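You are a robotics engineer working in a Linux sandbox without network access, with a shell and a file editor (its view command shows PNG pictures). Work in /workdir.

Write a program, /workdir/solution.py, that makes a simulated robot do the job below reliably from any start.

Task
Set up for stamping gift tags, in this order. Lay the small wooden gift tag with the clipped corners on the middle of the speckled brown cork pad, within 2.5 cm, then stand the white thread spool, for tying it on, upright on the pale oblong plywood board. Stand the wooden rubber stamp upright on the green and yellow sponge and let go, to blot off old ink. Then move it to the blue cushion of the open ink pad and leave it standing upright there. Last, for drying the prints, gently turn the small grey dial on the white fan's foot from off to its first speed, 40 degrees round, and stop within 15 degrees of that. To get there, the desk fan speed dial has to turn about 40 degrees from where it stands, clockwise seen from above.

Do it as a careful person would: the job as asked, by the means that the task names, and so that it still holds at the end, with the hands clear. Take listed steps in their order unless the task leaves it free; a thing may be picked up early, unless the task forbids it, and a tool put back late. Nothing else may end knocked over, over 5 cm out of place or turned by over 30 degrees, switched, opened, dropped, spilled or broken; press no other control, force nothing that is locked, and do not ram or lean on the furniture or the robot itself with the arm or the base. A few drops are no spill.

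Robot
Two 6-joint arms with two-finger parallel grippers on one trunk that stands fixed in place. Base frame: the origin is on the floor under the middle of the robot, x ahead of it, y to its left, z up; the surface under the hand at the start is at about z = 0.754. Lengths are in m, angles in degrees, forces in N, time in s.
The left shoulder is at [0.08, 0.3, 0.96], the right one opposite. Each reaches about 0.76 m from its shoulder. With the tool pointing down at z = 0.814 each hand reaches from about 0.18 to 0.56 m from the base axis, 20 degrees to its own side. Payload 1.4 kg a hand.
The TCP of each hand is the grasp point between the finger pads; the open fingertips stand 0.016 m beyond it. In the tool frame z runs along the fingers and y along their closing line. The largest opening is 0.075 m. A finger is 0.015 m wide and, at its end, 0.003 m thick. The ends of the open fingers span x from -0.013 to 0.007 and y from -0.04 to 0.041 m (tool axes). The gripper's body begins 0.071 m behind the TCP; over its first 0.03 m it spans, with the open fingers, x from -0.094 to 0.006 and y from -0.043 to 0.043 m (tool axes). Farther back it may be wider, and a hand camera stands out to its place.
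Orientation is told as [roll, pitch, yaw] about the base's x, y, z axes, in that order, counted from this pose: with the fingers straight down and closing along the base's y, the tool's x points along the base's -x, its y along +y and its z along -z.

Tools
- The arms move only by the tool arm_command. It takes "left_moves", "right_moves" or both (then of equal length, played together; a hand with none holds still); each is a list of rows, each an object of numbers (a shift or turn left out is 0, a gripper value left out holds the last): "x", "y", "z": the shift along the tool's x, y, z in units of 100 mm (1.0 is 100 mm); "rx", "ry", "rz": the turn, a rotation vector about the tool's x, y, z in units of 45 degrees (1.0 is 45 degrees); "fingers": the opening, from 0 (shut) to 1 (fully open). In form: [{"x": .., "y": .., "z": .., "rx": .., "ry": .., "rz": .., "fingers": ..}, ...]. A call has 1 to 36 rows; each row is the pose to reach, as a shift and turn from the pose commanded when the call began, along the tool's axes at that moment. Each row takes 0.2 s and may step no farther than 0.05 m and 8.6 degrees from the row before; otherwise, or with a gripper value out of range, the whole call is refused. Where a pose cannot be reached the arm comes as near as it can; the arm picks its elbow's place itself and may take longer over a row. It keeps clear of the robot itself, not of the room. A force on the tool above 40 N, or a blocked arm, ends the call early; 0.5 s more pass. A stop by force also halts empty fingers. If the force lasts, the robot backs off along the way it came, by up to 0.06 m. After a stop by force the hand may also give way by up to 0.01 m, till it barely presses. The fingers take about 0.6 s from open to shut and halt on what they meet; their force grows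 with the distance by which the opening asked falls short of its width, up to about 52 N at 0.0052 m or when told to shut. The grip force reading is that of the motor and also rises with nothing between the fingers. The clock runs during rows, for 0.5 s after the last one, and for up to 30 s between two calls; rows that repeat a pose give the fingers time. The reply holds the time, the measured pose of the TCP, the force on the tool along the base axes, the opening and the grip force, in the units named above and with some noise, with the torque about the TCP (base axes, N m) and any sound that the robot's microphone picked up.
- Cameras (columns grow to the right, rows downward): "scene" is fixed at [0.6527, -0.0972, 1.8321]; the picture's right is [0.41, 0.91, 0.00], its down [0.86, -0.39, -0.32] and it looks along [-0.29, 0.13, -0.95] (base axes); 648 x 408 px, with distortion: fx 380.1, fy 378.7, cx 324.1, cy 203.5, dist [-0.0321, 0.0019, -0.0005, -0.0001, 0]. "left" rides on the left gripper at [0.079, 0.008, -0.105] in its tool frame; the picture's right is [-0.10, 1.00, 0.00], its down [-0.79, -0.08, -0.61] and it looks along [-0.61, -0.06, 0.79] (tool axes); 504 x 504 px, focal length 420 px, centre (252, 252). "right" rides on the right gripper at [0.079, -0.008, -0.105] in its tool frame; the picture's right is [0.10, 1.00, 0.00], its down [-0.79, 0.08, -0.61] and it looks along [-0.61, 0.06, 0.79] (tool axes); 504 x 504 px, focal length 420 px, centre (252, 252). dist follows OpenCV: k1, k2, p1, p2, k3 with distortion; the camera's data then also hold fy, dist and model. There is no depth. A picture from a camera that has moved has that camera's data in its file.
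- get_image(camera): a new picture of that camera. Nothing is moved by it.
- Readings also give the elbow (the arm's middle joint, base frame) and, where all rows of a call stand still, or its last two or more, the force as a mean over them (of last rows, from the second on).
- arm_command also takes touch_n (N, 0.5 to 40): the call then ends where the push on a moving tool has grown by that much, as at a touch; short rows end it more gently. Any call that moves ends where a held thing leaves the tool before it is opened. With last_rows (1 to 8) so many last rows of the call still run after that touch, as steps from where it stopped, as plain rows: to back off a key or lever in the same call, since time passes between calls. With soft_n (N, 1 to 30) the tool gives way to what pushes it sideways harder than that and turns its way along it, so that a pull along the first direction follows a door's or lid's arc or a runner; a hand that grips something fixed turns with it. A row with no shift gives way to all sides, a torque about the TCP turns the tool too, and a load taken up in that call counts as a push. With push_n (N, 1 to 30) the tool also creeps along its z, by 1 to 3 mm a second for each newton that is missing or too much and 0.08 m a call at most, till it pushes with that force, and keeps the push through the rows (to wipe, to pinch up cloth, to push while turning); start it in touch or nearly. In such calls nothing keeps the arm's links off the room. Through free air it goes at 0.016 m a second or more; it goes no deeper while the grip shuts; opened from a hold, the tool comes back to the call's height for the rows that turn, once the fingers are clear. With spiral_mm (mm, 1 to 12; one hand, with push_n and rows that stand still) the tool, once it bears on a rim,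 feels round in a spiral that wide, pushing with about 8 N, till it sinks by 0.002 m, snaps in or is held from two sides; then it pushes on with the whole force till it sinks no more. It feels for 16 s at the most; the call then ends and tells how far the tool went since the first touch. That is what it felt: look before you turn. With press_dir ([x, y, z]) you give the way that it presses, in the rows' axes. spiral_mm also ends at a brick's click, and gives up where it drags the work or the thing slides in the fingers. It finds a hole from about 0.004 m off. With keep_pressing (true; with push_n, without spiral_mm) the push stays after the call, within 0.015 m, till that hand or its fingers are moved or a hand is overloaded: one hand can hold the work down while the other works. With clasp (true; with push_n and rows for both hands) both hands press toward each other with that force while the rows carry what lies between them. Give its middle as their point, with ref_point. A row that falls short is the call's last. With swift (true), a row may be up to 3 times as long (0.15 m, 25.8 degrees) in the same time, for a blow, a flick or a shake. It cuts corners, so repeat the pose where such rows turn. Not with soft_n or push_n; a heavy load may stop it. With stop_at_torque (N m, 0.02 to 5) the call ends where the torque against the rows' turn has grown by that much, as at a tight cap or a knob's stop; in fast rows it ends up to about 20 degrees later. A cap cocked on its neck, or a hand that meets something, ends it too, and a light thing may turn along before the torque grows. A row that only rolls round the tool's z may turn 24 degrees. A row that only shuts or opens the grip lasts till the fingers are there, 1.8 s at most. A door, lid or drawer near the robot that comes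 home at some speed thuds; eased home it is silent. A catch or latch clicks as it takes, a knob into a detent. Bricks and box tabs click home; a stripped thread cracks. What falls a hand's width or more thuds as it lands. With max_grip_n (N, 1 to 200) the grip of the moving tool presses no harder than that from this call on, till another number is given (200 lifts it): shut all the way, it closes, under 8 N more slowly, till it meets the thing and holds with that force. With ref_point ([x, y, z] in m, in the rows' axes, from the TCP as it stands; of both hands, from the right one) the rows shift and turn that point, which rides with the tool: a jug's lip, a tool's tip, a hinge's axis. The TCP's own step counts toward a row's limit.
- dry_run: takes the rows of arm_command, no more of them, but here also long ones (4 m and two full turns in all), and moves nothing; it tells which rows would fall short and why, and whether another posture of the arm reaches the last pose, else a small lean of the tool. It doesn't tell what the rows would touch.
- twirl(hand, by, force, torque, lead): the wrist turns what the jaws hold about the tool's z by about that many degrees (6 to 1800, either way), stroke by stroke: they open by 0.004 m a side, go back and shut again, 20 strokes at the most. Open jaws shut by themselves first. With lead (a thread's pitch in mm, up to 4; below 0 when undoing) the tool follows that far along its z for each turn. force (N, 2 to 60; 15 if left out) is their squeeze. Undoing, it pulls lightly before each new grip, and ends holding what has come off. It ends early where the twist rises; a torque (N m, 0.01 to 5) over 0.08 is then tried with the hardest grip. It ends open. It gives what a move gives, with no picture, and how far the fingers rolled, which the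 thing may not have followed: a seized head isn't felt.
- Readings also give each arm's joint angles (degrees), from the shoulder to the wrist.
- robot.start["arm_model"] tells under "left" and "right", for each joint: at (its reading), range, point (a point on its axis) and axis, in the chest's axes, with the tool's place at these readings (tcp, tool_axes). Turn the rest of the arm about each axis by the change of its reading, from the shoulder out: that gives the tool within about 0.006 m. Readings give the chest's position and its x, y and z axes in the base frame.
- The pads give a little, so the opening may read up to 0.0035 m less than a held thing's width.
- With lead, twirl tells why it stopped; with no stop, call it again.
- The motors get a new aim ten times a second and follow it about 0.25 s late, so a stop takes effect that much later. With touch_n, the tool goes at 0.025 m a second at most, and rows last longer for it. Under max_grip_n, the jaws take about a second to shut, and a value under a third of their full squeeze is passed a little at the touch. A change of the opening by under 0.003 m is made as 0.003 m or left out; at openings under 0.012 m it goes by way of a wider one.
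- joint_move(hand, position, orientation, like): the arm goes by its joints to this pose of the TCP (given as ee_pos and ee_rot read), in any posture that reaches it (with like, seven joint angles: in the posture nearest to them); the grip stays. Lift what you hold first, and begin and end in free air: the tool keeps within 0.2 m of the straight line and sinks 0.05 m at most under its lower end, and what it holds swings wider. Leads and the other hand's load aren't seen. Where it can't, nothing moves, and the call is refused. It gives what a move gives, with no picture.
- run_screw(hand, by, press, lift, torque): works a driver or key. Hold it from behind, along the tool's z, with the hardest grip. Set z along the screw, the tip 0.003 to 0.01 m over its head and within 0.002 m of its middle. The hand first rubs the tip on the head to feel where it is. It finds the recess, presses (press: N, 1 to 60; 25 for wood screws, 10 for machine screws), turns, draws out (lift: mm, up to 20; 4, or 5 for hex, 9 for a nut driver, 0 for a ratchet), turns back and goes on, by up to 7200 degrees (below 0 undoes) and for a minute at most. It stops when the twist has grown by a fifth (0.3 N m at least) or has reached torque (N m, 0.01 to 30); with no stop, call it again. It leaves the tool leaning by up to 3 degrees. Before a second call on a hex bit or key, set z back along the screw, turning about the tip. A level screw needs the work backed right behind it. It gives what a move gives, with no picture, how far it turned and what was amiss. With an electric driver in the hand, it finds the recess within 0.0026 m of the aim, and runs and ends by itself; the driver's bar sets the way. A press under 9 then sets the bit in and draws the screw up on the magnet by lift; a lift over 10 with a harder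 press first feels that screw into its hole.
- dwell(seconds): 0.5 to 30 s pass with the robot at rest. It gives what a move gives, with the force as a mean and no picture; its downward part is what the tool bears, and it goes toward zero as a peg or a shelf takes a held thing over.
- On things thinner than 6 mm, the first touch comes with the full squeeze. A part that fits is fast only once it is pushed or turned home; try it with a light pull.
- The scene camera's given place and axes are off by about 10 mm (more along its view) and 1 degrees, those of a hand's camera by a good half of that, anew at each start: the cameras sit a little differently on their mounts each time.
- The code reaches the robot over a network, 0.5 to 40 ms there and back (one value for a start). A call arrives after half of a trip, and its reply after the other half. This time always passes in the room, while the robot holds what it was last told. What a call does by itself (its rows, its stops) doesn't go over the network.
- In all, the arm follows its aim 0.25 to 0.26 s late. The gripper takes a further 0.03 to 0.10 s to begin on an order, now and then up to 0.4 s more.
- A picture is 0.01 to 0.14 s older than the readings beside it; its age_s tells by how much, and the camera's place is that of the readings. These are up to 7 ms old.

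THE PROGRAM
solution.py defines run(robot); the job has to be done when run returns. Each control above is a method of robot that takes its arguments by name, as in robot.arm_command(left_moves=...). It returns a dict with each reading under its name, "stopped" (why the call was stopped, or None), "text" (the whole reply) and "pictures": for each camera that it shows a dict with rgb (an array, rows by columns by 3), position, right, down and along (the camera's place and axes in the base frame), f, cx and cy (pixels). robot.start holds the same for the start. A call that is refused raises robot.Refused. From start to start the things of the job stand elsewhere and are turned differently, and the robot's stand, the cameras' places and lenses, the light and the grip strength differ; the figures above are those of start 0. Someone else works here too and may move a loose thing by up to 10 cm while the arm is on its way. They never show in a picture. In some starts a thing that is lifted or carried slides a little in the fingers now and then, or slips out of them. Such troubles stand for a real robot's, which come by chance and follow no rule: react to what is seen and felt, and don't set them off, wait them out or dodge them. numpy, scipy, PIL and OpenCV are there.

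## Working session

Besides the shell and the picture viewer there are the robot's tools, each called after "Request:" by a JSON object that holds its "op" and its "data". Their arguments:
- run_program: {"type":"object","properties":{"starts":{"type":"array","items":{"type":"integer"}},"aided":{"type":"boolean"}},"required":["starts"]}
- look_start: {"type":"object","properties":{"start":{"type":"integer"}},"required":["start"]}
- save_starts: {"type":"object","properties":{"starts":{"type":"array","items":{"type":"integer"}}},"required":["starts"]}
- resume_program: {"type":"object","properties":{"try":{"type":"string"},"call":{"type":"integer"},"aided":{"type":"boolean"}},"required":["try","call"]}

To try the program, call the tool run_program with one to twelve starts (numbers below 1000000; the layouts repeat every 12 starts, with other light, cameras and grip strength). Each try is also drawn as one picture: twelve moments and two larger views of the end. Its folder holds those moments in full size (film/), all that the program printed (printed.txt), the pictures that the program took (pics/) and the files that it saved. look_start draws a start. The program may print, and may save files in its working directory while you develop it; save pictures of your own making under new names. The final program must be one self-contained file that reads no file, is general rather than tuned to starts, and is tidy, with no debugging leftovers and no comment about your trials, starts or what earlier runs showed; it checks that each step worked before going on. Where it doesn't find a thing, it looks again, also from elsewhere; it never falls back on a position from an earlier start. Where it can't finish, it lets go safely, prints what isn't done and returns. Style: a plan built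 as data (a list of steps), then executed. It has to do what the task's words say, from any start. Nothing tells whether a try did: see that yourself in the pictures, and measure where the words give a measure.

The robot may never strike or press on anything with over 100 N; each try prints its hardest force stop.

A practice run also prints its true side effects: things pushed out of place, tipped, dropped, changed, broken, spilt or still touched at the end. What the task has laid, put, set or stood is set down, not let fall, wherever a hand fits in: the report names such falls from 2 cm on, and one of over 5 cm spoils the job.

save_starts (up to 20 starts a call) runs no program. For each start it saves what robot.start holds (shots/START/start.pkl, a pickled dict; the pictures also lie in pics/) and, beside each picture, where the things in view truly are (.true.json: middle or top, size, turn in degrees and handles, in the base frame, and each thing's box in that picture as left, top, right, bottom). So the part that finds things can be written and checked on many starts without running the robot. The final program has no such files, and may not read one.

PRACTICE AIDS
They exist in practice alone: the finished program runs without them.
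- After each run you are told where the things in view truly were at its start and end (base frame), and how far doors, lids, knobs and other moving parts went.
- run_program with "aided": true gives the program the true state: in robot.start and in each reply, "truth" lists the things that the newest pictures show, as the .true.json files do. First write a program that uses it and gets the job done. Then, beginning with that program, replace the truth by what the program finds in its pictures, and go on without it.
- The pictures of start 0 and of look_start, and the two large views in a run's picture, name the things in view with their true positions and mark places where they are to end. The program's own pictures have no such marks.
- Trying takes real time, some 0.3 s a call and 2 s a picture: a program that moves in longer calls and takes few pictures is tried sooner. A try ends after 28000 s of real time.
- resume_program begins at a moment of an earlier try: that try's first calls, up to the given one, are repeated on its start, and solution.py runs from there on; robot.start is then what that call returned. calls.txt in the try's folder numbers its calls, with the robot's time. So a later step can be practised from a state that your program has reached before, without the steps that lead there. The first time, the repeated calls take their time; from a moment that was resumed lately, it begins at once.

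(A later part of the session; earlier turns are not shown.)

View /workdir/v/h.png

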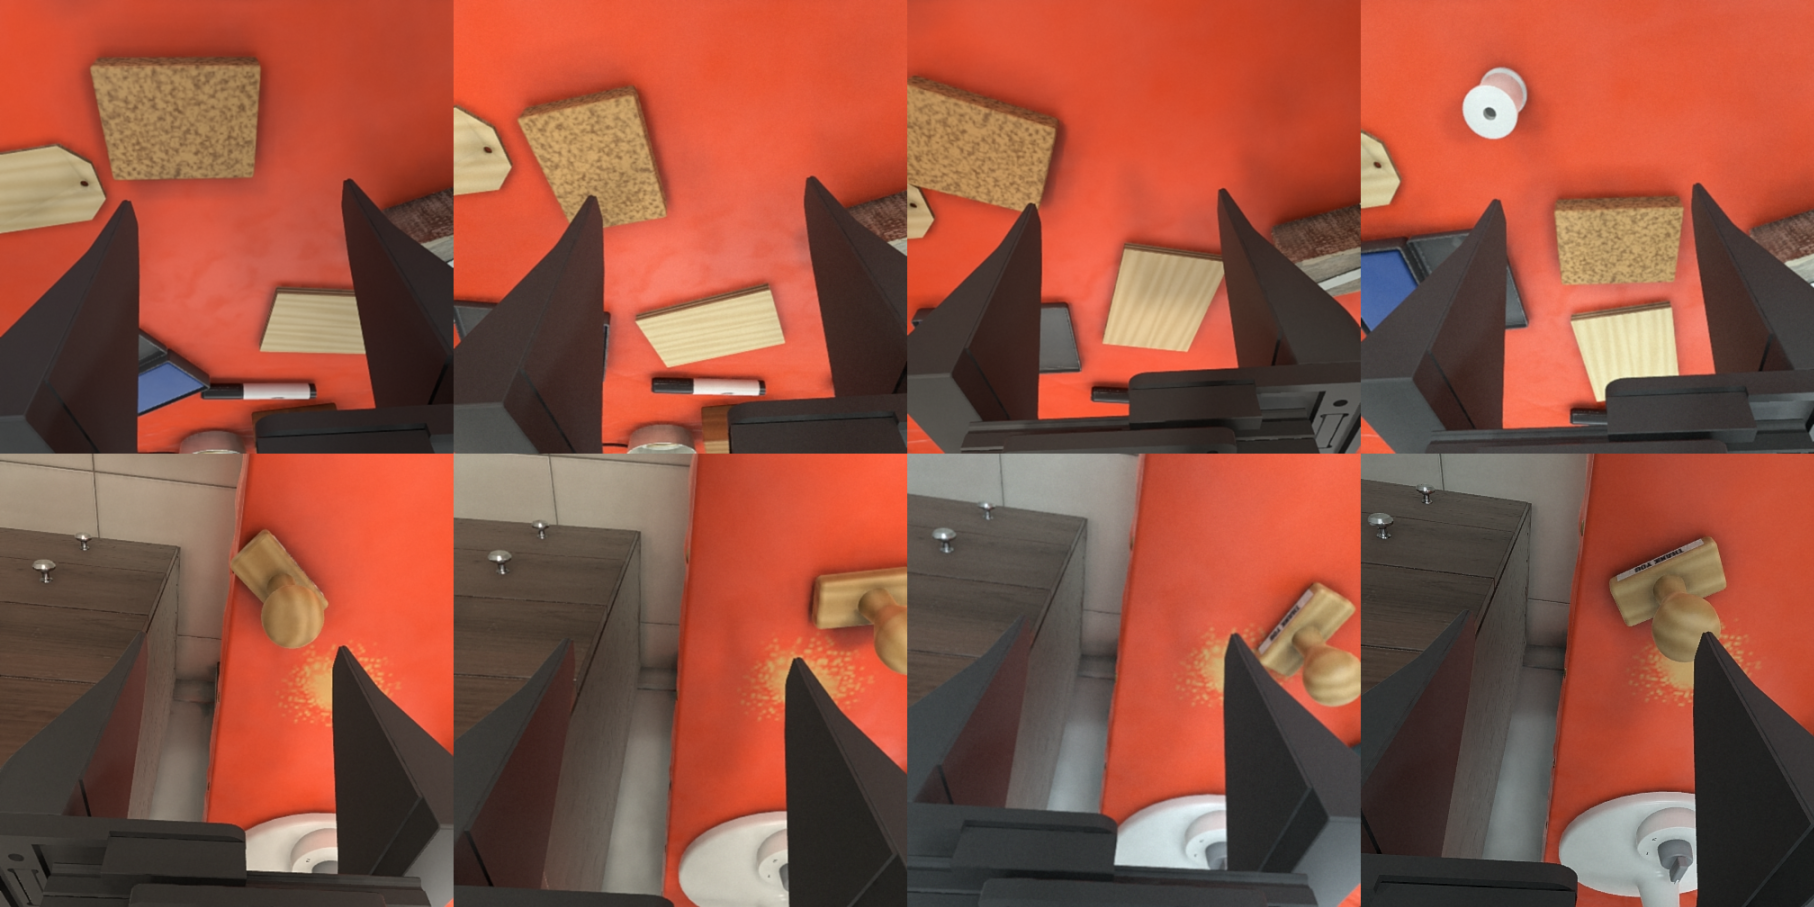

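```bash
cd /workdir; mkdir -p dev; cat > dev/common.py <<'E'
import pickle,json,numpy as np,cv2
from scipy.spatial.transform import Rotation as Rot
np.set_printoptions(precision=4,suppress=True,linewidth=170)
R0=np.diag([-1.,1,-1])
def rot(rpy): return Rot.from_euler('xyz',rpy,degrees=True).as_matrix()@R0
def load(s): return pickle.load(open(f'/workdir/shots/{s}/start.pkl','rb'))
def truth(s):
    T={}
    for c in ['scene','left','right']:
        for t in json.load(open(f'/workdir/shots/{s}/pics/000_{c}.true.json'))['things']: T.setdefault(t['name'],t)
    return T
E
cd dev; python3 -c "
from common import *
for s in range(12):
    d=load(s)
    for h in ['left','right']:
        p=d['pictures'][h]; R=rot(d[h+'_ee_rot']); t=np.array(d[h+'_ee_pos'])
        C=np.array([p['right'],p['down'],p['along']]).T
        cp=R.T@(p['position']-t); cr=R.T@C
        tips=np.array([[-0.003,-0.0385,0.016],[-0.003,0.0385,0.016]])
        q=(tips-cp)@cr; uv=q[:,:2]/q[:,2:]*p['f']+252
        print(s,h,cp,cr[:,2],uv.ravel().round(0), np.abs(np.array(d['arm_model'][h]['tool_axes']).T-R).max().round(4))
"
```

```text
0 left [ 0.0795  0.0082 -0.1048] [-0.6108 -0.0592  0.7896] [143. 236. 363. 218.] 0.0006
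0 right [ 0.0795 -0.0075 -0.1047] [-0.6113  0.0598  0.7892] [139. 218. 359. 235.] 0.0005
1 left [ 0.0788  0.0079 -0.1048] [-0.6083 -0.0598  0.7914] [144. 235. 364. 217.] 0.0008
1 right [ 0.079  -0.0075 -0.1045] [-0.6084  0.0587  0.7915] [139. 219. 360. 236.] 0.0008
2 left [ 0.0756  0.0071 -0.0997] [-0.6108 -0.0582  0.7897] [140. 235. 370. 217.] 0.0009
2 right [ 0.0794 -0.008  -0.1044] [-0.6103  0.0601  0.7899] [140. 219. 360. 237.] 0.0007
3 left [ 0.0796  0.0077 -0.1048] [-0.6097 -0.0608  0.7903] [145. 237. 365. 219.] 0.0007
3 right [ 0.0791 -0.0081 -0.1045] [-0.6099  0.0587  0.7902] [141. 218. 361. 236.] 0.0003
4 left [ 0.0787  0.0074 -0.1051] [-0.6089 -0.0583  0.7911] [145. 235. 365. 217.] 0.0006
4 right [ 0.079  -0.0073 -0.1046] [-0.6089  0.059   0.7911] [138. 218. 359. 236.] 0.0008
5 left [ 0.0795  0.0068 -0.1049] [-0.6102 -0.059   0.7901] [147. 236. 367. 218.] 0.0005
5 right [ 0.0791 -0.008  -0.1042] [-0.6098  0.0596  0.7903] [140. 219. 361. 236.] 0.0005
6 left [ 0.0751  0.0079 -0.0989] [-0.6085 -0.0617  0.7911] [138. 236. 370. 218.] 0.0004
6 right [ 0.0793 -0.0078 -0.1044] [-0.6093  0.0572  0.7909] [140. 219. 361. 237.] 0.0009
7 left [ 0.0787  0.0076 -0.1051] [-0.6078 -0.059   0.7919] [144. 235. 365. 217.] 0.0009
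7 right [ 0.079  -0.0079 -0.1044] [-0.609   0.0597  0.7909] [139. 218. 360. 236.] 0.0008
8 left [ 0.0796  0.008  -0.1049] [-0.6091 -0.0589  0.791 ] [144. 237. 363. 219.] 0.0008
8 right [ 0.0796 -0.0077 -0.1045] [-0.6092  0.0598  0.7907] [139. 220. 359. 237.] 0.0004
9 left [ 0.0785  0.0073 -0.1048] [-0.6105 -0.0593  0.7897] [145. 233. 366. 216.] 0.0009
9 right [ 0.0792 -0.0076 -0.1047] [-0.6091  0.0605  0.7908] [138. 218. 359. 236.] 0.0005
10 left [ 0.0789  0.0079 -0.1048] [-0.6104 -0.0609  0.7897] [144. 235. 365. 217.] 0.0009
10 right [ 0.0792 -0.0073 -0.1043] [-0.611   0.0577  0.7895] [139. 218. 360. 236.] 0.0007
11 left [ 0.08    0.008  -0.1051] [-0.6086 -0.0603  0.7911] [145. 238. 364. 220.] 0.0008
11 right [ 0.0795 -0.008  -0.1048] [-0.6081  0.0583  0.7918] [141. 220. 360. 238.] 0.0006
```

```bash
cd /workdir; cat > dev/lib0.py <<'E'
import pickle, time
import numpy as np
from scipy.spatial.transform import Rotation as Rot
np.set_printoptions(precision=4,suppress=True,linewidth=170)
R0=np.diag([-1.,1,-1])
def rot(rpy): return Rot.from_euler('xyz',rpy,degrees=True).as_matrix()@R0
def rpy(R): return Rot.from_matrix(R@R0).as_euler('xyz',degrees=True)
def aim(yaw,tilt=0,roll=0):
    return Rot.from_euler('z',yaw,degrees=True).as_matrix()@Rot.from_euler('y',-tilt,degrees=True).as_matrix()@Rot.from_euler('z',roll,degrees=True).as_matrix()@R0
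class X:
    def __init__(s,robot):
        s.r=robot; s.last=robot.start; s.log=[]
    def pose(s,h): return np.array(s.last[h+'_ee_pos']),rot(s.last[h+'_ee_rot'])
    def go(s,h,p,R=None,fingers=None,step=0.03,hold=1,**kw):
        p0,Q=s.pose(h)
        if R is None: R=Q
        d=Q.T@(np.array(p)-p0); w=Rot.from_matrix(Q.T@R).as_rotvec(degrees=True)
        n=int(max(1,np.ceil(np.linalg.norm(d)/step),np.ceil(np.linalg.norm(w)/7)))
        rows=[]
        for k in list(range(1,n+1))+[n]*hold:
            a=k/n
            r=dict(zip(['x','y','z','rx','ry','rz'],map(float,[*(a*d*10),*(a*w/45)])))
            if fingers is not None: r['fingers']=fingers
            rows.append(r)
        s.last=s.r.arm_command(**{h+'_moves':rows},**kw)
        return s.last
    def snap(s,cam,tag=''):
        r=s.r.get_image(camera=cam)
        d={k:v for k,v in r.items() if k!='pictures'}
        d['pic']=dict(r['pictures'][cam]); d['cam']=cam; d['tag']=tag
        d['state']={k:v for k,v in s.last.items() if k not in('pictures','arm_model')}
        s.log.append(d)
        return d
    def save(s):
        st={k:v for k,v in s.r.start.items() if k!='pictures'}
        pickle.dump((st,s.log),open('log.pkl','wb'))
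E
cat > dev/e1.py <<'E'
def run(robot):
    x=X(robot)
    print(robot.start.keys()); print(dir(robot))
    T={t['name']:t for t in robot.start['truth']} if isinstance(robot.start['truth'],list) else robot.start['truth']
    print(list(T))
    t0=time.time()
    r=x.go('left',[0.40,0.2,0.92],aim(0))
    print(time.time()-t0,r.keys(),r['pictures'].keys(),r['text'])
    d=x.snap('left'); print(time.time()-t0,d.keys(),d['text'])
    r=robot.dry_run(left_moves=[{'x':-4.0}]); print(r)
    r=robot.joint_move(hand='left',position=[0.40,0.2,0.92],orientation=[0,0,0]); x.last=r; print(time.time()-t0,r['text'])
    r=robot.dwell(seconds=1.0); print(time.time()-t0,r['text'])
    for f in (0.5,0.0,1.0):
        r=x.go('left',x.pose('left')[0],fingers=f,hold=4); print(r['text']); x.snap('left')
    dial=np.array(T['desk fan speed dial']['centre'])
    for tilt,back in((45,0.16),(55,0.10),(55,0.05)):
        R=aim(10,tilt)
        r=x.go('right',dial-back*R[:,2],R); r=x.go('right',dial-back*R[:,2],R); print(r['text']); x.snap('right'); x.snap('scene')
    x.save()
E
cat dev/lib0.py dev/e1.py > solution.py
```

```text
(no output)
```

Request:
{"op": "run_program", "data": {"starts": [1], "aided": true}}

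```text
start 1: the program ran to its end; ended at 17 s after 23 calls; force stops 0; side effects: none; picture: runs/002_start1/film.png
truly, at the start (base frame, m): plywood gift tag middle [0.417, 0.131, 0.762], turned -90.0 degrees; cork pad middle [0.436, 0.242, 0.769], turned 4.0 degrees; thread spool middle [0.216, 0.165, 0.781], turned 107.0 degrees; plywood base board middle [0.638, 0.303, 0.764], turned 102.0 degrees; rubber stamp middle [0.4, -0.272, 0.799], turned -131.0 degrees; sponge middle [0.318, -0.083, 0.776]; ink top [0.64, 0.158, 0.774], turned 163.0 degrees; desk fan speed dial middle [0.665, -0.18, 0.807], turned to 0.0 degrees (shut 0.0, open 120.0); rough wood block middle [0.512, 0.478, 0.782], turned -77.0 degrees; glue gun switch middle [0.535, -0.069, 0.862], slid to 0.0 (shut 0.0, open 0.008); hot glue gun middle [0.515, -0.054, 0.81], turned 142.0 degrees; ink pad middle [0.63, 0.123, 0.768], turned 163.0 degrees; desk fan vanes middle [0.693, -0.18, 1.025], turned to 0.0 degrees (shut 0.0, open 180.0); desk fan middle [0.735, -0.18, 0.959], turned -90.0 degrees; marker pen middle [0.745, 0.29, 0.769], turned -104.0 degrees; art brush middle [0.68, -0.56, 0.865], turned -80.0 degrees
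truly, at the end (base frame, m): plywood gift tag middle [0.417, 0.131, 0.762], turned -90.0 degrees; cork pad middle [0.436, 0.242, 0.769], turned 4.0 degrees; thread spool middle [0.216, 0.165, 0.781], turned 107.0 degrees; plywood base board middle [0.638, 0.303, 0.764], turned 102.0 degrees; rubber stamp middle [0.4, -0.272, 0.799], turned -131.0 degrees; sponge middle [0.318, -0.083, 0.776]; ink top [0.64, 0.158, 0.774], turned 163.0 degrees; desk fan speed dial middle [0.665, -0.18, 0.807], turned to 0.0 degrees (shut 0.0, open 120.0); desk fan middle [0.735, -0.18, 0.959], turned -90.0 degrees; glue gun switch middle [0.535, -0.069, 0.862], slid to 0.0 (shut 0.0, open 0.008); hot glue gun middle [0.515, -0.054, 0.81], turned 142.0 degrees; desk fan vanes middle [0.693, -0.18, 1.025], turned to 0.0 degrees (shut 0.0, open 180.0); desk fan cord middle [0.885, -0.09, 0.772]; ink pad middle [0.63, 0.123, 0.768], turned 163.0 degrees; glue gun cord middle [0.787, 0.062, 0.776]; rough wood block middle [0.512, 0.478, 0.782], turned -77.0 degrees
truly, parts that move: desk fan speed dial turns from 0 (shut) to 120 (open) degrees: 0 at the start, 0 to 0 on the way, 0 at the end; glue gun switch slides from 0 (shut) to 8 (open) mm: 0 at the start, 0 to 0 on the way, 0 at the end; desk fan vanes turns from 0 (shut) to 180 (open) degrees: 0 at the start, 0 to 0 on the way, 0 at the end
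t angles: [0.2, 26.8, 0.0, 93.5, 59.5, 90.4, -0.2]
right_elbow: [0.1989, -0.2989, 1.1961]
left joints allow a turn about the tool's z of: [140.0, -100.0]
chest position: [-0.0001, 0.0001, 0.9598]
chest axes: [[1.0, 0.0, 0.0], [0.0, 1.0, 0.0], [0.0, 0.0, 1.0]]
time: 12.2
left_ee_pos: [0.4003, 0.2012, 0.9215]
left_ee_rot: [-0.2, -0.3, -0.1]
left_wrist_force: [-1.0, 0.6, 0.2]
left_moment: [0.04, 0.01, -0.02]
left_finger_gap: 0.075
left_grip_force: 0.1
left_joint angles: [14.4, 28.3, 0.0, 82.4, 69.0, 89.9, 14.3]
left_elbow: [0.2, 0.2641, 1.1931]
right_ee_pos: [0.5531, -0.1989, 0.9206]
right_ee_rot: [0.3, -44.9, 9.8]
right_wrist_force: [0.1, -0.4, 1.6]
right_moment: [0.01, 0.05, 0.0]
right_finger_gap: 0.075
right_grip_force: 0.2
right_joint angles: [11.8, 23.6, 0.0, 98.7, 12.8, 91.1, 1.4]
right_elbow: [0.183, -0.274, 1.202]
right joints allow a turn about the tool's z of: [120.0, -120.0]
chest position: [-0.0001, 0.0001, 0.9598]
chest axes: [[1.0, 0.0, 0.0], [0.0, 1.0, 0.0], [0.0, 0.0, 1.0]]
time: 14.5
left_ee_pos: [0.4003, 0.2012, 0.9215]
left_ee_rot: [-0.2, -0.3, -0.1]
left_wrist_force: [-1.4, 1.0, 0.5]
left_moment: [0.02, 0.02, -0.02]
left_finger_gap: 0.075
left_grip_force: 0.1
left_joint angles: [14.4, 28.3, 0.0, 82.4, 69.0, 89.9, 14.3]
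left_elbow: [0.2, 0.2641, 1.1931]
right_ee_pos: [0.5842, -0.1942, 0.8632]
right_ee_rot: [-0.6, -55.0, 10.4]
right_wrist_force: [-0.3, 0.2, 1.2]
right_moment: [0.01, 0.08, 0.01]
right_finger_gap: 0.075
right_grip_force: 0.1
right_joint angles: [11.9, 31.7, 0.0, 107.9, -14.6, 91.8, 0.8]
right_elbow: [0.2152, -0.2669, 1.185]
right joints allow a turn about the tool's z of: [120.0, -120.0]
chest position: [-0.0001, 0.0001, 0.9598]
chest axes: [[1.0, 0.0, 0.0], [0.0, 1.0, 0.0], [0.0, 0.0, 1.0]]
time: 16.6
left_ee_pos: [0.4003, 0.2011, 0.9215]
left_ee_rot: [-0.2, -0.3, -0.1]
left_wrist_force: [-1.6, 0.3, 0.0]
left_moment: [0.05, -0.02, 0.0]
left_finger_gap: 0.075
left_grip_force: 0.1
left_joint angles: [14.4, 28.3, 0.0, 82.4, 69.0, 89.9, 14.3]
left_elbow: [0.2011, 0.264, 1.192]
right_ee_pos: [0.6245, -0.1874, 0.8325]
right_ee_rot: [-0.1, -54.6, 10.1]
right_wrist_force: [-5.9, -1.2, 0.9]
right_moment: [0.0, -0.05, 0.01]
right_finger_gap: 0.075
right_grip_force: 0.2
right_joint angles: [11.6, 42.8, 0.0, 96.2, -13.7, 91.3, 0.8]
right_elbow: [0.255, -0.2598, 1.1541]
right joints allow a turn about the tool's z of: [120.0, -120.0]
chest position: [-0.0001, 0.0001, 0.9598]
chest axes: [[1.0, 0.0, 0.0], [0.0, 1.0, 0.0], [0.0, 0.0, 1.0]]
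```

```bash
cd /workdir; ls runs/002_start1 runs/002_start1/*/; head -c 6000 runs/002_start1/printed.txt | grep -v -E '^(right_|chest)' ; cat runs/002_start1/calls.txt
```

```text
runs/002_start1:
calls.txt
film
film.png
log.pkl
pics
printed.txt
solution.py

runs/002_start1/film/:
00_0s.png
01_6s.png
02_6s.png
03_11s.png
04_11s.png
05_12s.png
06_12s.png
07_15s.png
08_15s.png
09_17s.png
10_17s.png
11_17s.png

runs/002_start1/pics/:
000_left.json
000_left.png
000_right.json
000_right.png
000_scene.json
000_scene.png
002_left.json
002_left.png
008_left.json
008_left.png
010_left.json
010_left.png
012_left.json
012_left.png
016_right.json
016_right.png
017_scene.json
017_scene.png
020_right.json
020_right.png
021_scene.json
021_scene.png
024_right.json
024_right.png
025_scene.json
025_scene.png
dict_keys(['stopped', 'text', 'time', 'left_ee_pos', 'left_ee_rot', 'left_wrist_force', 'left_moment', 'left_finger_gap', 'left_grip_force', 'left_joint angles', 'left_elbow', 'right_ee_pos', 'right_ee_rot', 'right_wrist_force', 'right_moment', 'right_finger_gap', 'right_grip_force', 'right_joint angles', 'right_elbow', 'chest position', 'chest axes', 'truth', 'pictures', 'arm_model'])
['Refused', '__class__', '__delattr__', '__dict__', '__dir__', '__doc__', '__eq__', '__firstlineno__', '__format__', '__ge__', '__getattr__', '__getattribute__', '__getstate__', '__gt__', '__hash__', '__init__', '__init_subclass__', '__le__', '__lt__', '__module__', '__ne__', '__new__', '__reduce__', '__reduce_ex__', '__repr__', '__setattr__', '__sizeof__', '__static_attributes__', '__str__', '__subclasshook__', '__weakref__', '_answer', '_n', 'start']
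['plywood gift tag', 'cork pad', 'thread spool', 'plywood base board', 'rubber stamp', 'sponge', 'ink', 'desk fan speed dial', 'rough wood block', 'glue gun switch', 'hot glue gun', 'ink pad', 'desk fan vanes', 'desk fan', 'marker pen', 'art brush']
0.6434652805328369 dict_keys(['stopped', 'text', 'time', 'left_ee_pos', 'left_ee_rot', 'left_wrist_force', 'left_moment', 'left_finger_gap', 'left_grip_force', 'left_joint angles', 'left_elbow', 'right_ee_pos', 'right_ee_rot', 'right_wrist_force', 'right_moment', 'right_finger_gap', 'right_grip_force', 'right_joint angles', 'right_elbow', "left joints allow a turn about the tool's z of", 'chest position', 'chest axes', 'truth', 'pictures']) dict_keys([]) time: 1.5
left_ee_pos: [0.3993, 0.2024, 0.9216]
left_ee_rot: [0.0, -0.1, -0.1]
left_wrist_force: [-4.1, 1.1, -1.3]
left_moment: [-0.02, -0.04, -0.07]
left_finger_gap: 0.075
left_grip_force: 0.0
left_joint angles: [14.3, 28.3, 0.0, 82.5, 69.2, 90.0, 14.2]
left_elbow: [0.201, 0.264, 1.1931]
left joints allow a turn about the tool's z of: [140.0, -100.0]
1.0182712078094482 dict_keys(['stopped', 'text', 'taken', 'truth', 'pic', 'cam', 'tag', 'state']) taken
{'stopped': None, 'text': 'left hand would fall short: row 1 (row 1: joint 4 at its end (1 is at the shoulder); short by 0.309 m and 0.0 degrees; no clear posture reaches the last pose from here)', 'left hand would fall short': 'row 1 (row 1: joint 4 at its end (1 is at the shoulder); short by 0.309 m and 0.0 degrees; no clear posture reaches the last pose from here)', 'truth': [{'name': 'plywood gift tag', 'centre': [0.417, 0.131, 0.762], 'size': [0.1, 0.06, 0.004], 'yaw': -90.0, 'tilt': 0, 'foot_top_z': [0.76, 0.764]}, {'name': 'cork pad', 'centre': [0.436, 0.242, 0.769], 'size': [0.09, 0.07, 0.018], 'yaw': 4.0, 'tilt': 0, 'foot_top_z':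 [0.76, 0.778]}, {'name': 'thread spool', 'centre': [0.216, 0.165, 0.781], 'size': [0.028, 0.028, 0.043], 'yaw': 107.0, 'tilt': 0, 'foot_top_z': [0.76, 0.803]}, {'name': 'plywood base board', 'centre': [0.638, 0.303, 0.764], 'size': [0.13, 0.09, 0.009], 'yaw': 102.0, 'tilt': 0, 'foot_top_z': [0.76, 0.769]}, {'name': 'rubber stamp', 'centre': [0.4, -0.272, 0.799], 'size': [0.062, 0.032, 0.078], 'yaw': -131.0, 'tilt': 0, 'foot_top_z': [0.76, 0.838], 'handles': [[0.4, -0.272, 0.821]]}, {'name': 'sponge', 'centre': [0.318, -0.083, 0.776], 'corners': [[0.36, -0.117, 0.763], [0.334, -0.031, 0.763], [0.276, -0.049, 0.777], [0.302, -0.135, 0.789]], 'top_z': 0.792}, {'name': 'ink', 'top': [0.64, 0.158, 0.774], 'size': [0.096, 0.058], 'yaw': 163.0}, {'name': 'desk fan speed dial', 'centre': [0.665, -0.18, 0.807], 'handles': [[0.665, -0.18, 0.806]], 'moves': 'turns', 'axis': [0.0, 0.0, -1.0], 'pivot': [0.665, -0.18, 0.796], 'now': 0.0, 'shut_open': [0.0, 120.0]}, {'name': 'glue gun switch', 'centre': [0.535, -0.069, 0.862], 'handles': [[0.535, -0.07, 0.867]], 'moves': 'slides', 'axis': [-0.77, 0.6, -0.24], 'now': 0.0, 'shut_open': [0.0, 0.008]}, {'name': 'hot glue gun', 'centre': [0.515, -0.054, 0.81], 'size': [0.173, 0.066, 0.102], 'yaw': 142.0, 'tilt': 0, 'foot_top_z': [0.758, 0.861]}, {'name': 'ink pad', 'centre': [0.63, 0.123, 0.768], 'size': [0.11, 0.144, 0.016], 'yaw': 163.0, 'tilt': 0, 'foot_top_z': [0.76, 0.776]}, {'name': 'rough wood block', 'centre': [0.512, 0.478, 0.782], 'size': [0.136, 0.048, 0.045], 'yaw': -77.0, 'tilt': 0, 'foot_top_z': [0.76, 0.805]}, {'name': 'desk fan vanes', 'centre': [0.693, -0.18, 1.025], 'moves': 'turns', 'axis': [1.0, 0.0, 0.0], 'pivot': [0.72, -0.18, 1.025], 'now': 0.0, 'shut_open': [0.0, 180.0]}, {'name': 'desk fan', 'centre': [0.735, -0.18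, 0.959], 'size': [0.268, 0.22, 0.399], 'yaw': -90.0, 'tilt': 0, 'foot_top_z': [0.76, 1.159], 'handles': [[0.73, -0.18, 0.897]]}, {'name': 'marker pen', 'centre': [0.745, 0.29, 0.769], 'size': [0.135, 0.02, 0.018], 'yaw': -104.0, 'tilt': 0, 'foot_top_z': [0.76, 0.778]}, {'name': 'art brush', 'centre': [0.68, -0.56, 0.865], 'size': [0.225, 0.009, 0.01], 'yaw': -80.0, 'tilt': 0, 'foot_top_z': [0.86, 0.87]}], 'pictures': {}}
1.4157021045684814 time: 2.3
left_ee_pos: [0.3992, 0.202, 0.9221]
left_ee_rot: [0.0, -0.1, 0.0]
left_wrist_force: [-6.2, 2.7, -2.0]
left_moment: [0.0, -0.06, -0.06]
left_finger_gap: 0.075
left_grip_force: 0.3
left_joint angles: [14.4, 28.3, 0.0, 82.4, 69.3, 90.0, 14.3]
left_elbow: [0.2, 0.2641, 1.1931]
1.9162826538085938 time: 3
1 1.5 s arm_command
2 1.6 s get_image
3 1.6 s dry_run
4 2.3 s joint_move
5 3.8 s dwell
6 5.5 s arm_command
7 5.5 s get_image
8 7.2 s arm_command
9 7.2 s get_image
10 9.2 s arm_command
11 9.2 s get_image
12 11.3 s arm_command
13 12.2 s arm_command
14 12.2 s get_image
15 12.2 s get_image
16 13.6 s arm_command
17 14.5 s arm_command
18 14.5 s get_image
19 14.5 s get_image
20 15.6 s arm_command
21 16.6 s arm_command
22 16.6 s get_image
23 16.6 s get_image
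```

View /workdir/runs/002_start1/film.png

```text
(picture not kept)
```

```bash
cd /workdir; cat > dev/mont.py <<'E'
import sys,cv2,numpy as np
def mont(ims,out,cols=4,scale=1.0):
    ims=[cv2.imread(i) if isinstance(i,str) else i for i in ims]
    h=max(i.shape[0] for i in ims); w=max(i.shape[1] for i in ims)
    ims=[np.pad(i,((0,h-i.shape[0]),(0,w-i.shape[1]),(0,0))) for i in ims]
    cols=min(cols,len(ims))
    while len(ims)%cols: ims.append(np.zeros_like(ims[0]))
    m=np.vstack([np.hstack(ims[i:i+cols]) for i in range(0,len(ims),cols)])
    if scale!=1: m=cv2.resize(m,None,fx=scale,fy=scale,interpolation=cv2.INTER_AREA if scale<1 else cv2.INTER_CUBIC)
    cv2.imwrite(out,m)
if __name__=='__main__':
    mont(sys.argv[4:],sys.argv[1],int(sys.argv[2]),float(sys.argv[3]))
E
P=runs/002_start1/pics; python3 dev/mont.py v/a.png 3 1 $P/008_left.png $P/010_left.png $P/012_left.png $P/016_right.png $P/020_right.png $P/024_right.png
```

```text
(no output)
```

View /workdir/v/a.png

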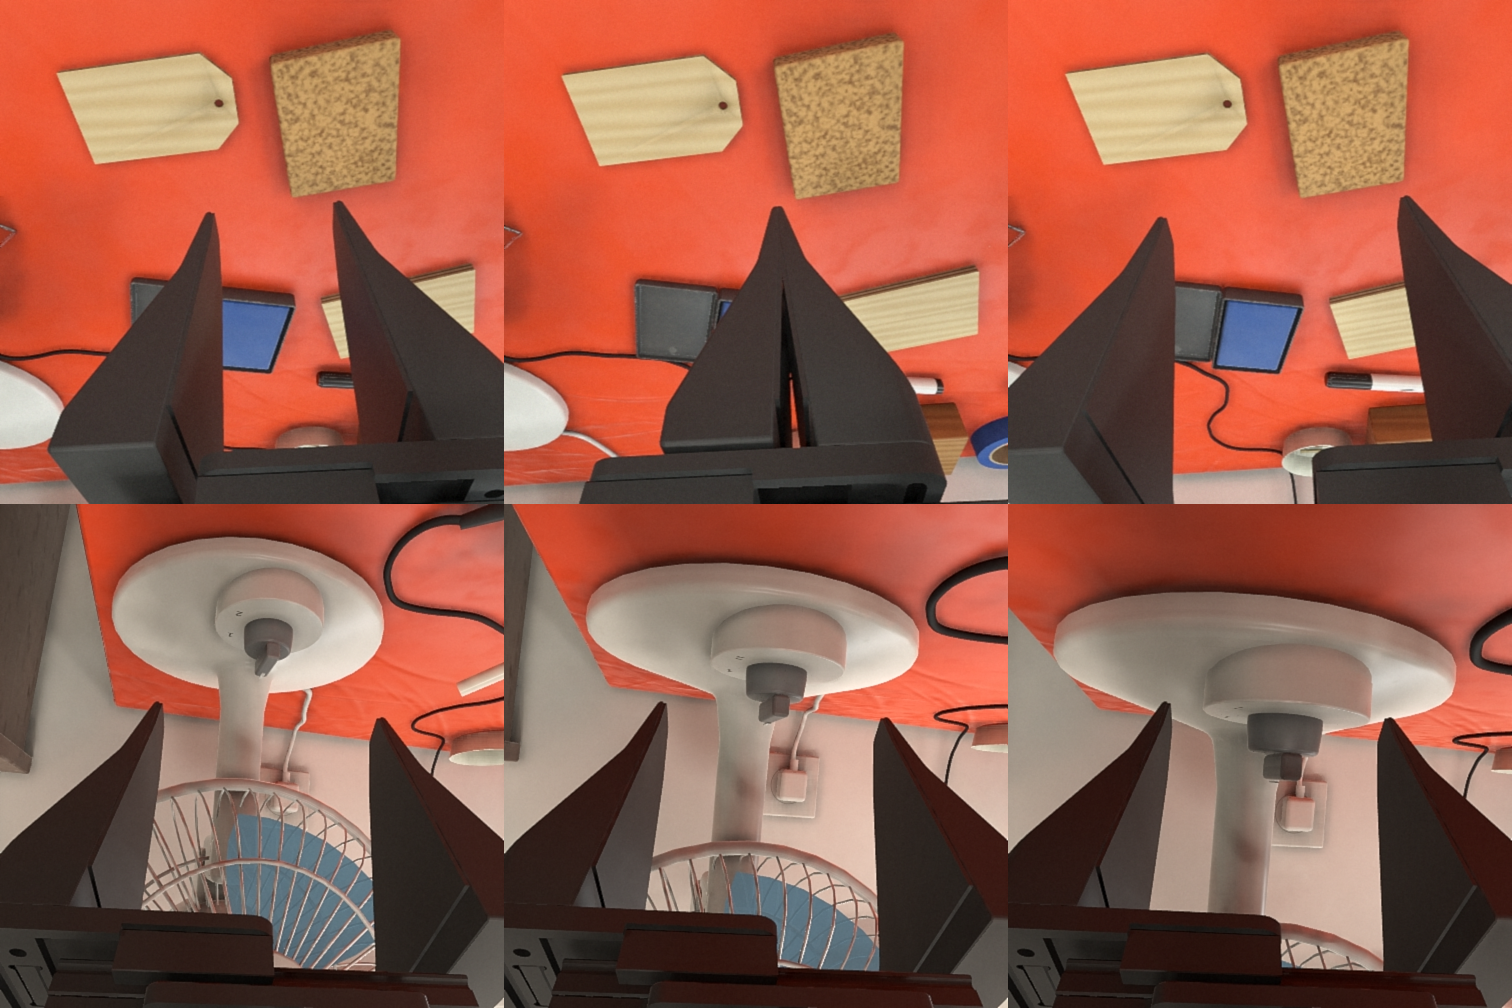

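```bash
cd /workdir; cat > dev/e2.py <<'E'
def run(robot):
    x=X(robot)
    T={t['name']:t for t in robot.start['truth']}
    rng=np.random.default_rng(3)
    tag=np.array(T['plywood gift tag']['centre']); cork=np.array(T['cork pad']['centre']); board=np.array(T['plywood base board']['centre'])
    for f in (1,0.5,0,0.75,0.25,1):
        x.go('left',x.pose('left')[0],fingers=f,hold=4); x.snap('left','fing')
        x.go('right',x.pose('right')[0],fingers=f,hold=4); x.snap('right','fing')
    for k in range(45):
        c=[tag,cork,(tag+cork)/2,board,(board+cork)/2][k%5]
        az=np.degrees(np.arctan2(c[1]-0.3,c[0]-0.06)); r=np.hypot(c[0]-0.06,c[1]-0.3)
        tilt=rng.uniform(-15,15) if r<0.43 else rng.uniform(15,40)
        roll=rng.uniform(-90,90) if r<0.43 else rng.uniform(-20,20)
        R=aim(az+rng.uniform(-15,15),tilt,roll)
        d=rng.uniform(0.09,0.2)
        p=c-d*R[:,2]+R[:,0]*rng.uniform(0.01,0.04)
        p[2]=max(p[2],0.87)
        x.go('left',p,R); x.go('left',p,R); x.snap('left','cal')
    x.save()
E
cat dev/lib0.py dev/e2.py > solution.py
```

```text
(no output)
```

Request:
{"op": "run_program", "data": {"starts": [1,5,7], "aided": true}}

```text
start 1: the program ran to its end; ended at 160 s after 159 calls; force stops 0; side effects: none; picture: runs/003_start1/film.png
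truly, at the start (base frame, m): plywood gift tag middle [0.417, 0.131, 0.762], turned -90.0 degrees; cork pad middle [0.436, 0.242, 0.769], turned 4.0 degrees; thread spool middle [0.216, 0.165, 0.781], turned 107.0 degrees; plywood base board middle [0.638, 0.303, 0.764], turned 102.0 degrees; rubber stamp middle [0.4, -0.272, 0.799], turned -131.0 degrees; sponge middle [0.318, -0.083, 0.776]; ink top [0.64, 0.158, 0.774], turned 163.0 degrees; desk fan speed dial middle [0.665, -0.18, 0.807], turned to 0.0 degrees (shut 0.0, open 120.0); rough wood block middle [0.512, 0.478, 0.782], turned -77.0 degrees; glue gun switch middle [0.535, -0.069, 0.862], slid to 0.0 (shut 0.0, open 0.008); hot glue gun middle [0.515, -0.054, 0.81], turned 142.0 degrees; ink pad middle [0.63, 0.123, 0.768], turned 163.0 degrees; desk fan vanes middle [0.693, -0.18, 1.025], turned to 0.0 degrees (shut 0.0, open 180.0); desk fan middle [0.735, -0.18, 0.959], turned -90.0 degrees; marker pen middle [0.745, 0.29, 0.769], turned -104.0 degrees; art brush middle [0.68, -0.56, 0.865], turned -80.0 degrees
truly, at the end (base frame, m): plywood gift tag middle [0.417, 0.131, 0.762], turned -90.0 degrees; cork pad middle [0.436, 0.242, 0.769], turned 4.0 degrees; thread spool middle [0.216, 0.165, 0.781], turned 107.0 degrees; plywood base board middle [0.638, 0.303, 0.764], turned 102.0 degrees; rubber stamp middle [0.4, -0.272, 0.799], turned -131.0 degrees; sponge middle [0.318, -0.083, 0.776]; ink top [0.64, 0.158, 0.774], turned 163.0 degrees; desk fan speed dial middle [0.665, -0.18, 0.807], turned to 0.0 degrees (shut 0.0, open 120.0); ice-cream stick middle [0.519, 0.455, 0.806], turned -65.0 degrees; rough wood block middle [0.512, 0.478, 0.782], turned -77.0 degrees; glue gun switch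 middle [0.535, -0.069, 0.862], slid to 0.0 (shut 0.0, open 0.008); hot glue gun middle [0.515, -0.054, 0.81], turned 142.0 degrees; ink pad middle [0.63, 0.123, 0.768], turned 163.0 degrees; marker pen middle [0.745, 0.29, 0.769], turned -104.0 degrees; desk fan vanes middle [0.693, -0.18, 1.025], turned to 0.0 degrees (shut 0.0, open 180.0); desk fan middle [0.735, -0.18, 0.959], turned -90.0 degrees
truly, parts that move: desk fan speed dial turns from 0 (shut) to 120 (open) degrees: 0 at the start, 0 to 0 on the way, 0 at the end; glue gun switch slides from 0 (shut) to 8 (open) mm: 0 at the start, 0 to 0 on the way, 0 at the end; desk fan vanes turns from 0 (shut) to 180 (open) degrees: 0 at the start, 0 to 0 on the way, 0 at the end; glue gun trigger slides from 0 (shut) to 12 (open) mm: -0 at the start, -0 to -0 on the way, -0 at the end

start 5: the program ran to its end; ended at 161 s after 159 calls; force stops 0; side effects: none; picture: runs/003_start5/film.png
truly, at the start (base frame, m): plywood gift tag middle [0.431, 0.083, 0.762], turned -90.0 degrees; cork pad middle [0.43, 0.283, 0.769], turned -136.0 degrees; thread spool middle [0.337, 0.231, 0.781], turned 71.0 degrees; plywood base board middle [0.578, 0.261, 0.764], turned 112.0 degrees; rubber stamp middle [0.36, -0.231, 0.799], turned -174.0 degrees; sponge middle [0.296, 0.009, 0.776]; ink top [0.552, 0.057, 0.774], turned -2.0 degrees; desk fan speed dial middle [0.665, -0.23, 0.807], turned to 0.0 degrees (shut 0.0, open 120.0); ice-cream stick middle [0.519, 0.405, 0.806], turned -65.0 degrees; drawing pin middle [0.516, 0.44, 0.81], turned -70.0 degrees; rough wood block middle [0.512, 0.428, 0.782], turned -77.0 degrees; hot glue gun middle [0.515, -0.104, 0.81], turned 142.0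 degrees; glue gun trigger middle [0.521, -0.108, 0.799], slid to -0.0 (shut 0.0, open 0.012); ink pad middle [0.553, 0.093, 0.768], turned -2.0 degrees; desk fan vanes middle [0.693, -0.23, 1.025], turned to 0.0 degrees (shut 0.0, open 180.0); desk fan middle [0.735, -0.23, 0.959], turned -90.0 degrees
truly, at the end (base frame, m): plywood gift tag middle [0.431, 0.083, 0.762], turned -90.0 degrees; cork pad middle [0.43, 0.283, 0.769], turned -136.0 degrees; thread spool middle [0.337, 0.231, 0.781], turned 71.0 degrees; plywood base board middle [0.578, 0.261, 0.764], turned 112.0 degrees; rubber stamp middle [0.36, -0.231, 0.799], turned -174.0 degrees; sponge middle [0.296, 0.009, 0.776]; ink top [0.552, 0.057, 0.774], turned -2.0 degrees; desk fan speed dial middle [0.665, -0.23, 0.807], turned to 0.0 degrees (shut 0.0, open 120.0); ice-cream stick middle [0.519, 0.405, 0.806], turned -65.0 degrees; rough wood block middle [0.512, 0.428, 0.782], turned -77.0 degrees; hot glue gun middle [0.515, -0.104, 0.81], turned 142.0 degrees; glue gun trigger middle [0.521, -0.108, 0.799], slid to -0.0 (shut 0.0, open 0.012); ink pad middle [0.553, 0.093, 0.768], turned -2.0 degrees; desk fan vanes middle [0.693, -0.23, 1.025], turned to 0.0 degrees (shut 0.0, open 180.0); desk fan middle [0.735, -0.23, 0.959], turned -90.0 degrees; marker pen middle [0.745, 0.24, 0.769], turned -104.0 degrees
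truly, parts that move: desk fan speed dial turns from 0 (shut) to 120 (open) degrees: 0 at the start, 0 to 0 on the way, 0 at the end; glue gun trigger slides from 0 (shut) to 12 (open) mm: -0 at the start, -0 to -0 on the way, -0 at the end; desk fan vanes turns from 0 (shut) to 180 (open) degrees: 0 at the start, 0 to 0 on the way, 0 at the end; glue gun switch slides from 0 (shut) to 8 (open) mm: 0 at the start, 0 to 0 on the way, 0 at the end

start 7: the program ran to its end; ended at 171 s after 159 calls; force stops 0; side effects: none; picture: runs/003_start7/film.png
truly, at the start (base frame, m): plywood gift tag middle [0.408, 0.111, 0.762], turned -90.0 degrees; cork pad middle [0.495, 0.305, 0.769], turned -97.0 degrees; thread spool middle [0.375, 0.249, 0.781], turned 153.0 degrees; plywood base board middle [0.64, 0.301, 0.764], turned 2.0 degrees; rubber stamp middle [0.362, -0.235, 0.799], turned -49.0 degrees; sponge middle [0.29, -0.021, 0.776]; ink top [0.522, 0.108, 0.774], turned -1.0 degrees; desk fan speed dial middle [0.665, -0.18, 0.807], turned to 0.0 degrees (shut 0.0, open 120.0); ice-cream stick middle [0.519, 0.455, 0.806], turned -65.0 degrees; rough wood block middle [0.512, 0.478, 0.782], turned -77.0 degrees; ink pad middle [0.523, 0.144, 0.768], turned -1.0 degrees; hot glue gun middle [0.515, -0.054, 0.81], turned 142.0 degrees; desk fan vanes middle [0.693, -0.18, 1.025], turned to 0.0 degrees (shut 0.0, open 180.0); desk fan middle [0.735, -0.18, 0.959], turned -90.0 degrees; marker pen middle [0.745, 0.29, 0.769], turned -104.0 degrees; art brush middle [0.68, -0.56, 0.865], turned -80.0 degrees
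truly, at the end (base frame, m): plywood gift tag middle [0.408, 0.111, 0.762], turned -90.0 degrees; cork pad middle [0.495, 0.305, 0.769], turned -97.0 degrees; thread spool middle [0.375, 0.249, 0.781], turned 153.0 degrees; plywood base board middle [0.64, 0.301, 0.764], turned 2.0 degrees; rubber stamp middle [0.362, -0.235, 0.799], turned -49.0 degrees; sponge middle [0.29, -0.021, 0.776]; ink top [0.522, 0.108, 0.774], turned -1.0 degrees; desk fan speed dial middle [0.665, -0.18, 0.807], turned to 0.0 degrees (shut 0.0, open 120.0); ice-cream stick middle [0.519, 0.455, 0.806], turned -65.0 degrees; rough wood block middle [0.512, 0.478, 0.782], turned -77.0 degrees; ink pad middle [0.523, 0.144, 0.768], turned -1.0 degrees; hot glue gun middle [0.515, -0.054, 0.81], turned 142.0 degrees; marker pen middle [0.745, 0.29, 0.769], turned -104.0 degrees; desk fan vanes middle [0.693, -0.18, 1.025], turned to 0.0 degrees (shut 0.0, open 180.0); desk fan middle [0.735, -0.18, 0.959], turned -90.0 degrees; pin tin middle [0.775, 0.47, 0.768], turned -90.0 degrees
truly, parts that move: desk fan speed dial turns from 0 (shut) to 120 (open) degrees: 0 at the start, 0 to 0 on the way, 0 at the end; desk fan vanes turns from 0 (shut) to 180 (open) degrees: 0 at the start, 0 to 0 on the way, 0 at the end; glue gun trigger slides from 0 (shut) to 12 (open) mm: -0 at the start, -0 to -0 on the way, -0 at the end; glue gun switch slides from 0 (shut) to 8 (open) mm: 0 at the start, 0 to 0 on the way, 0 at the end
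```

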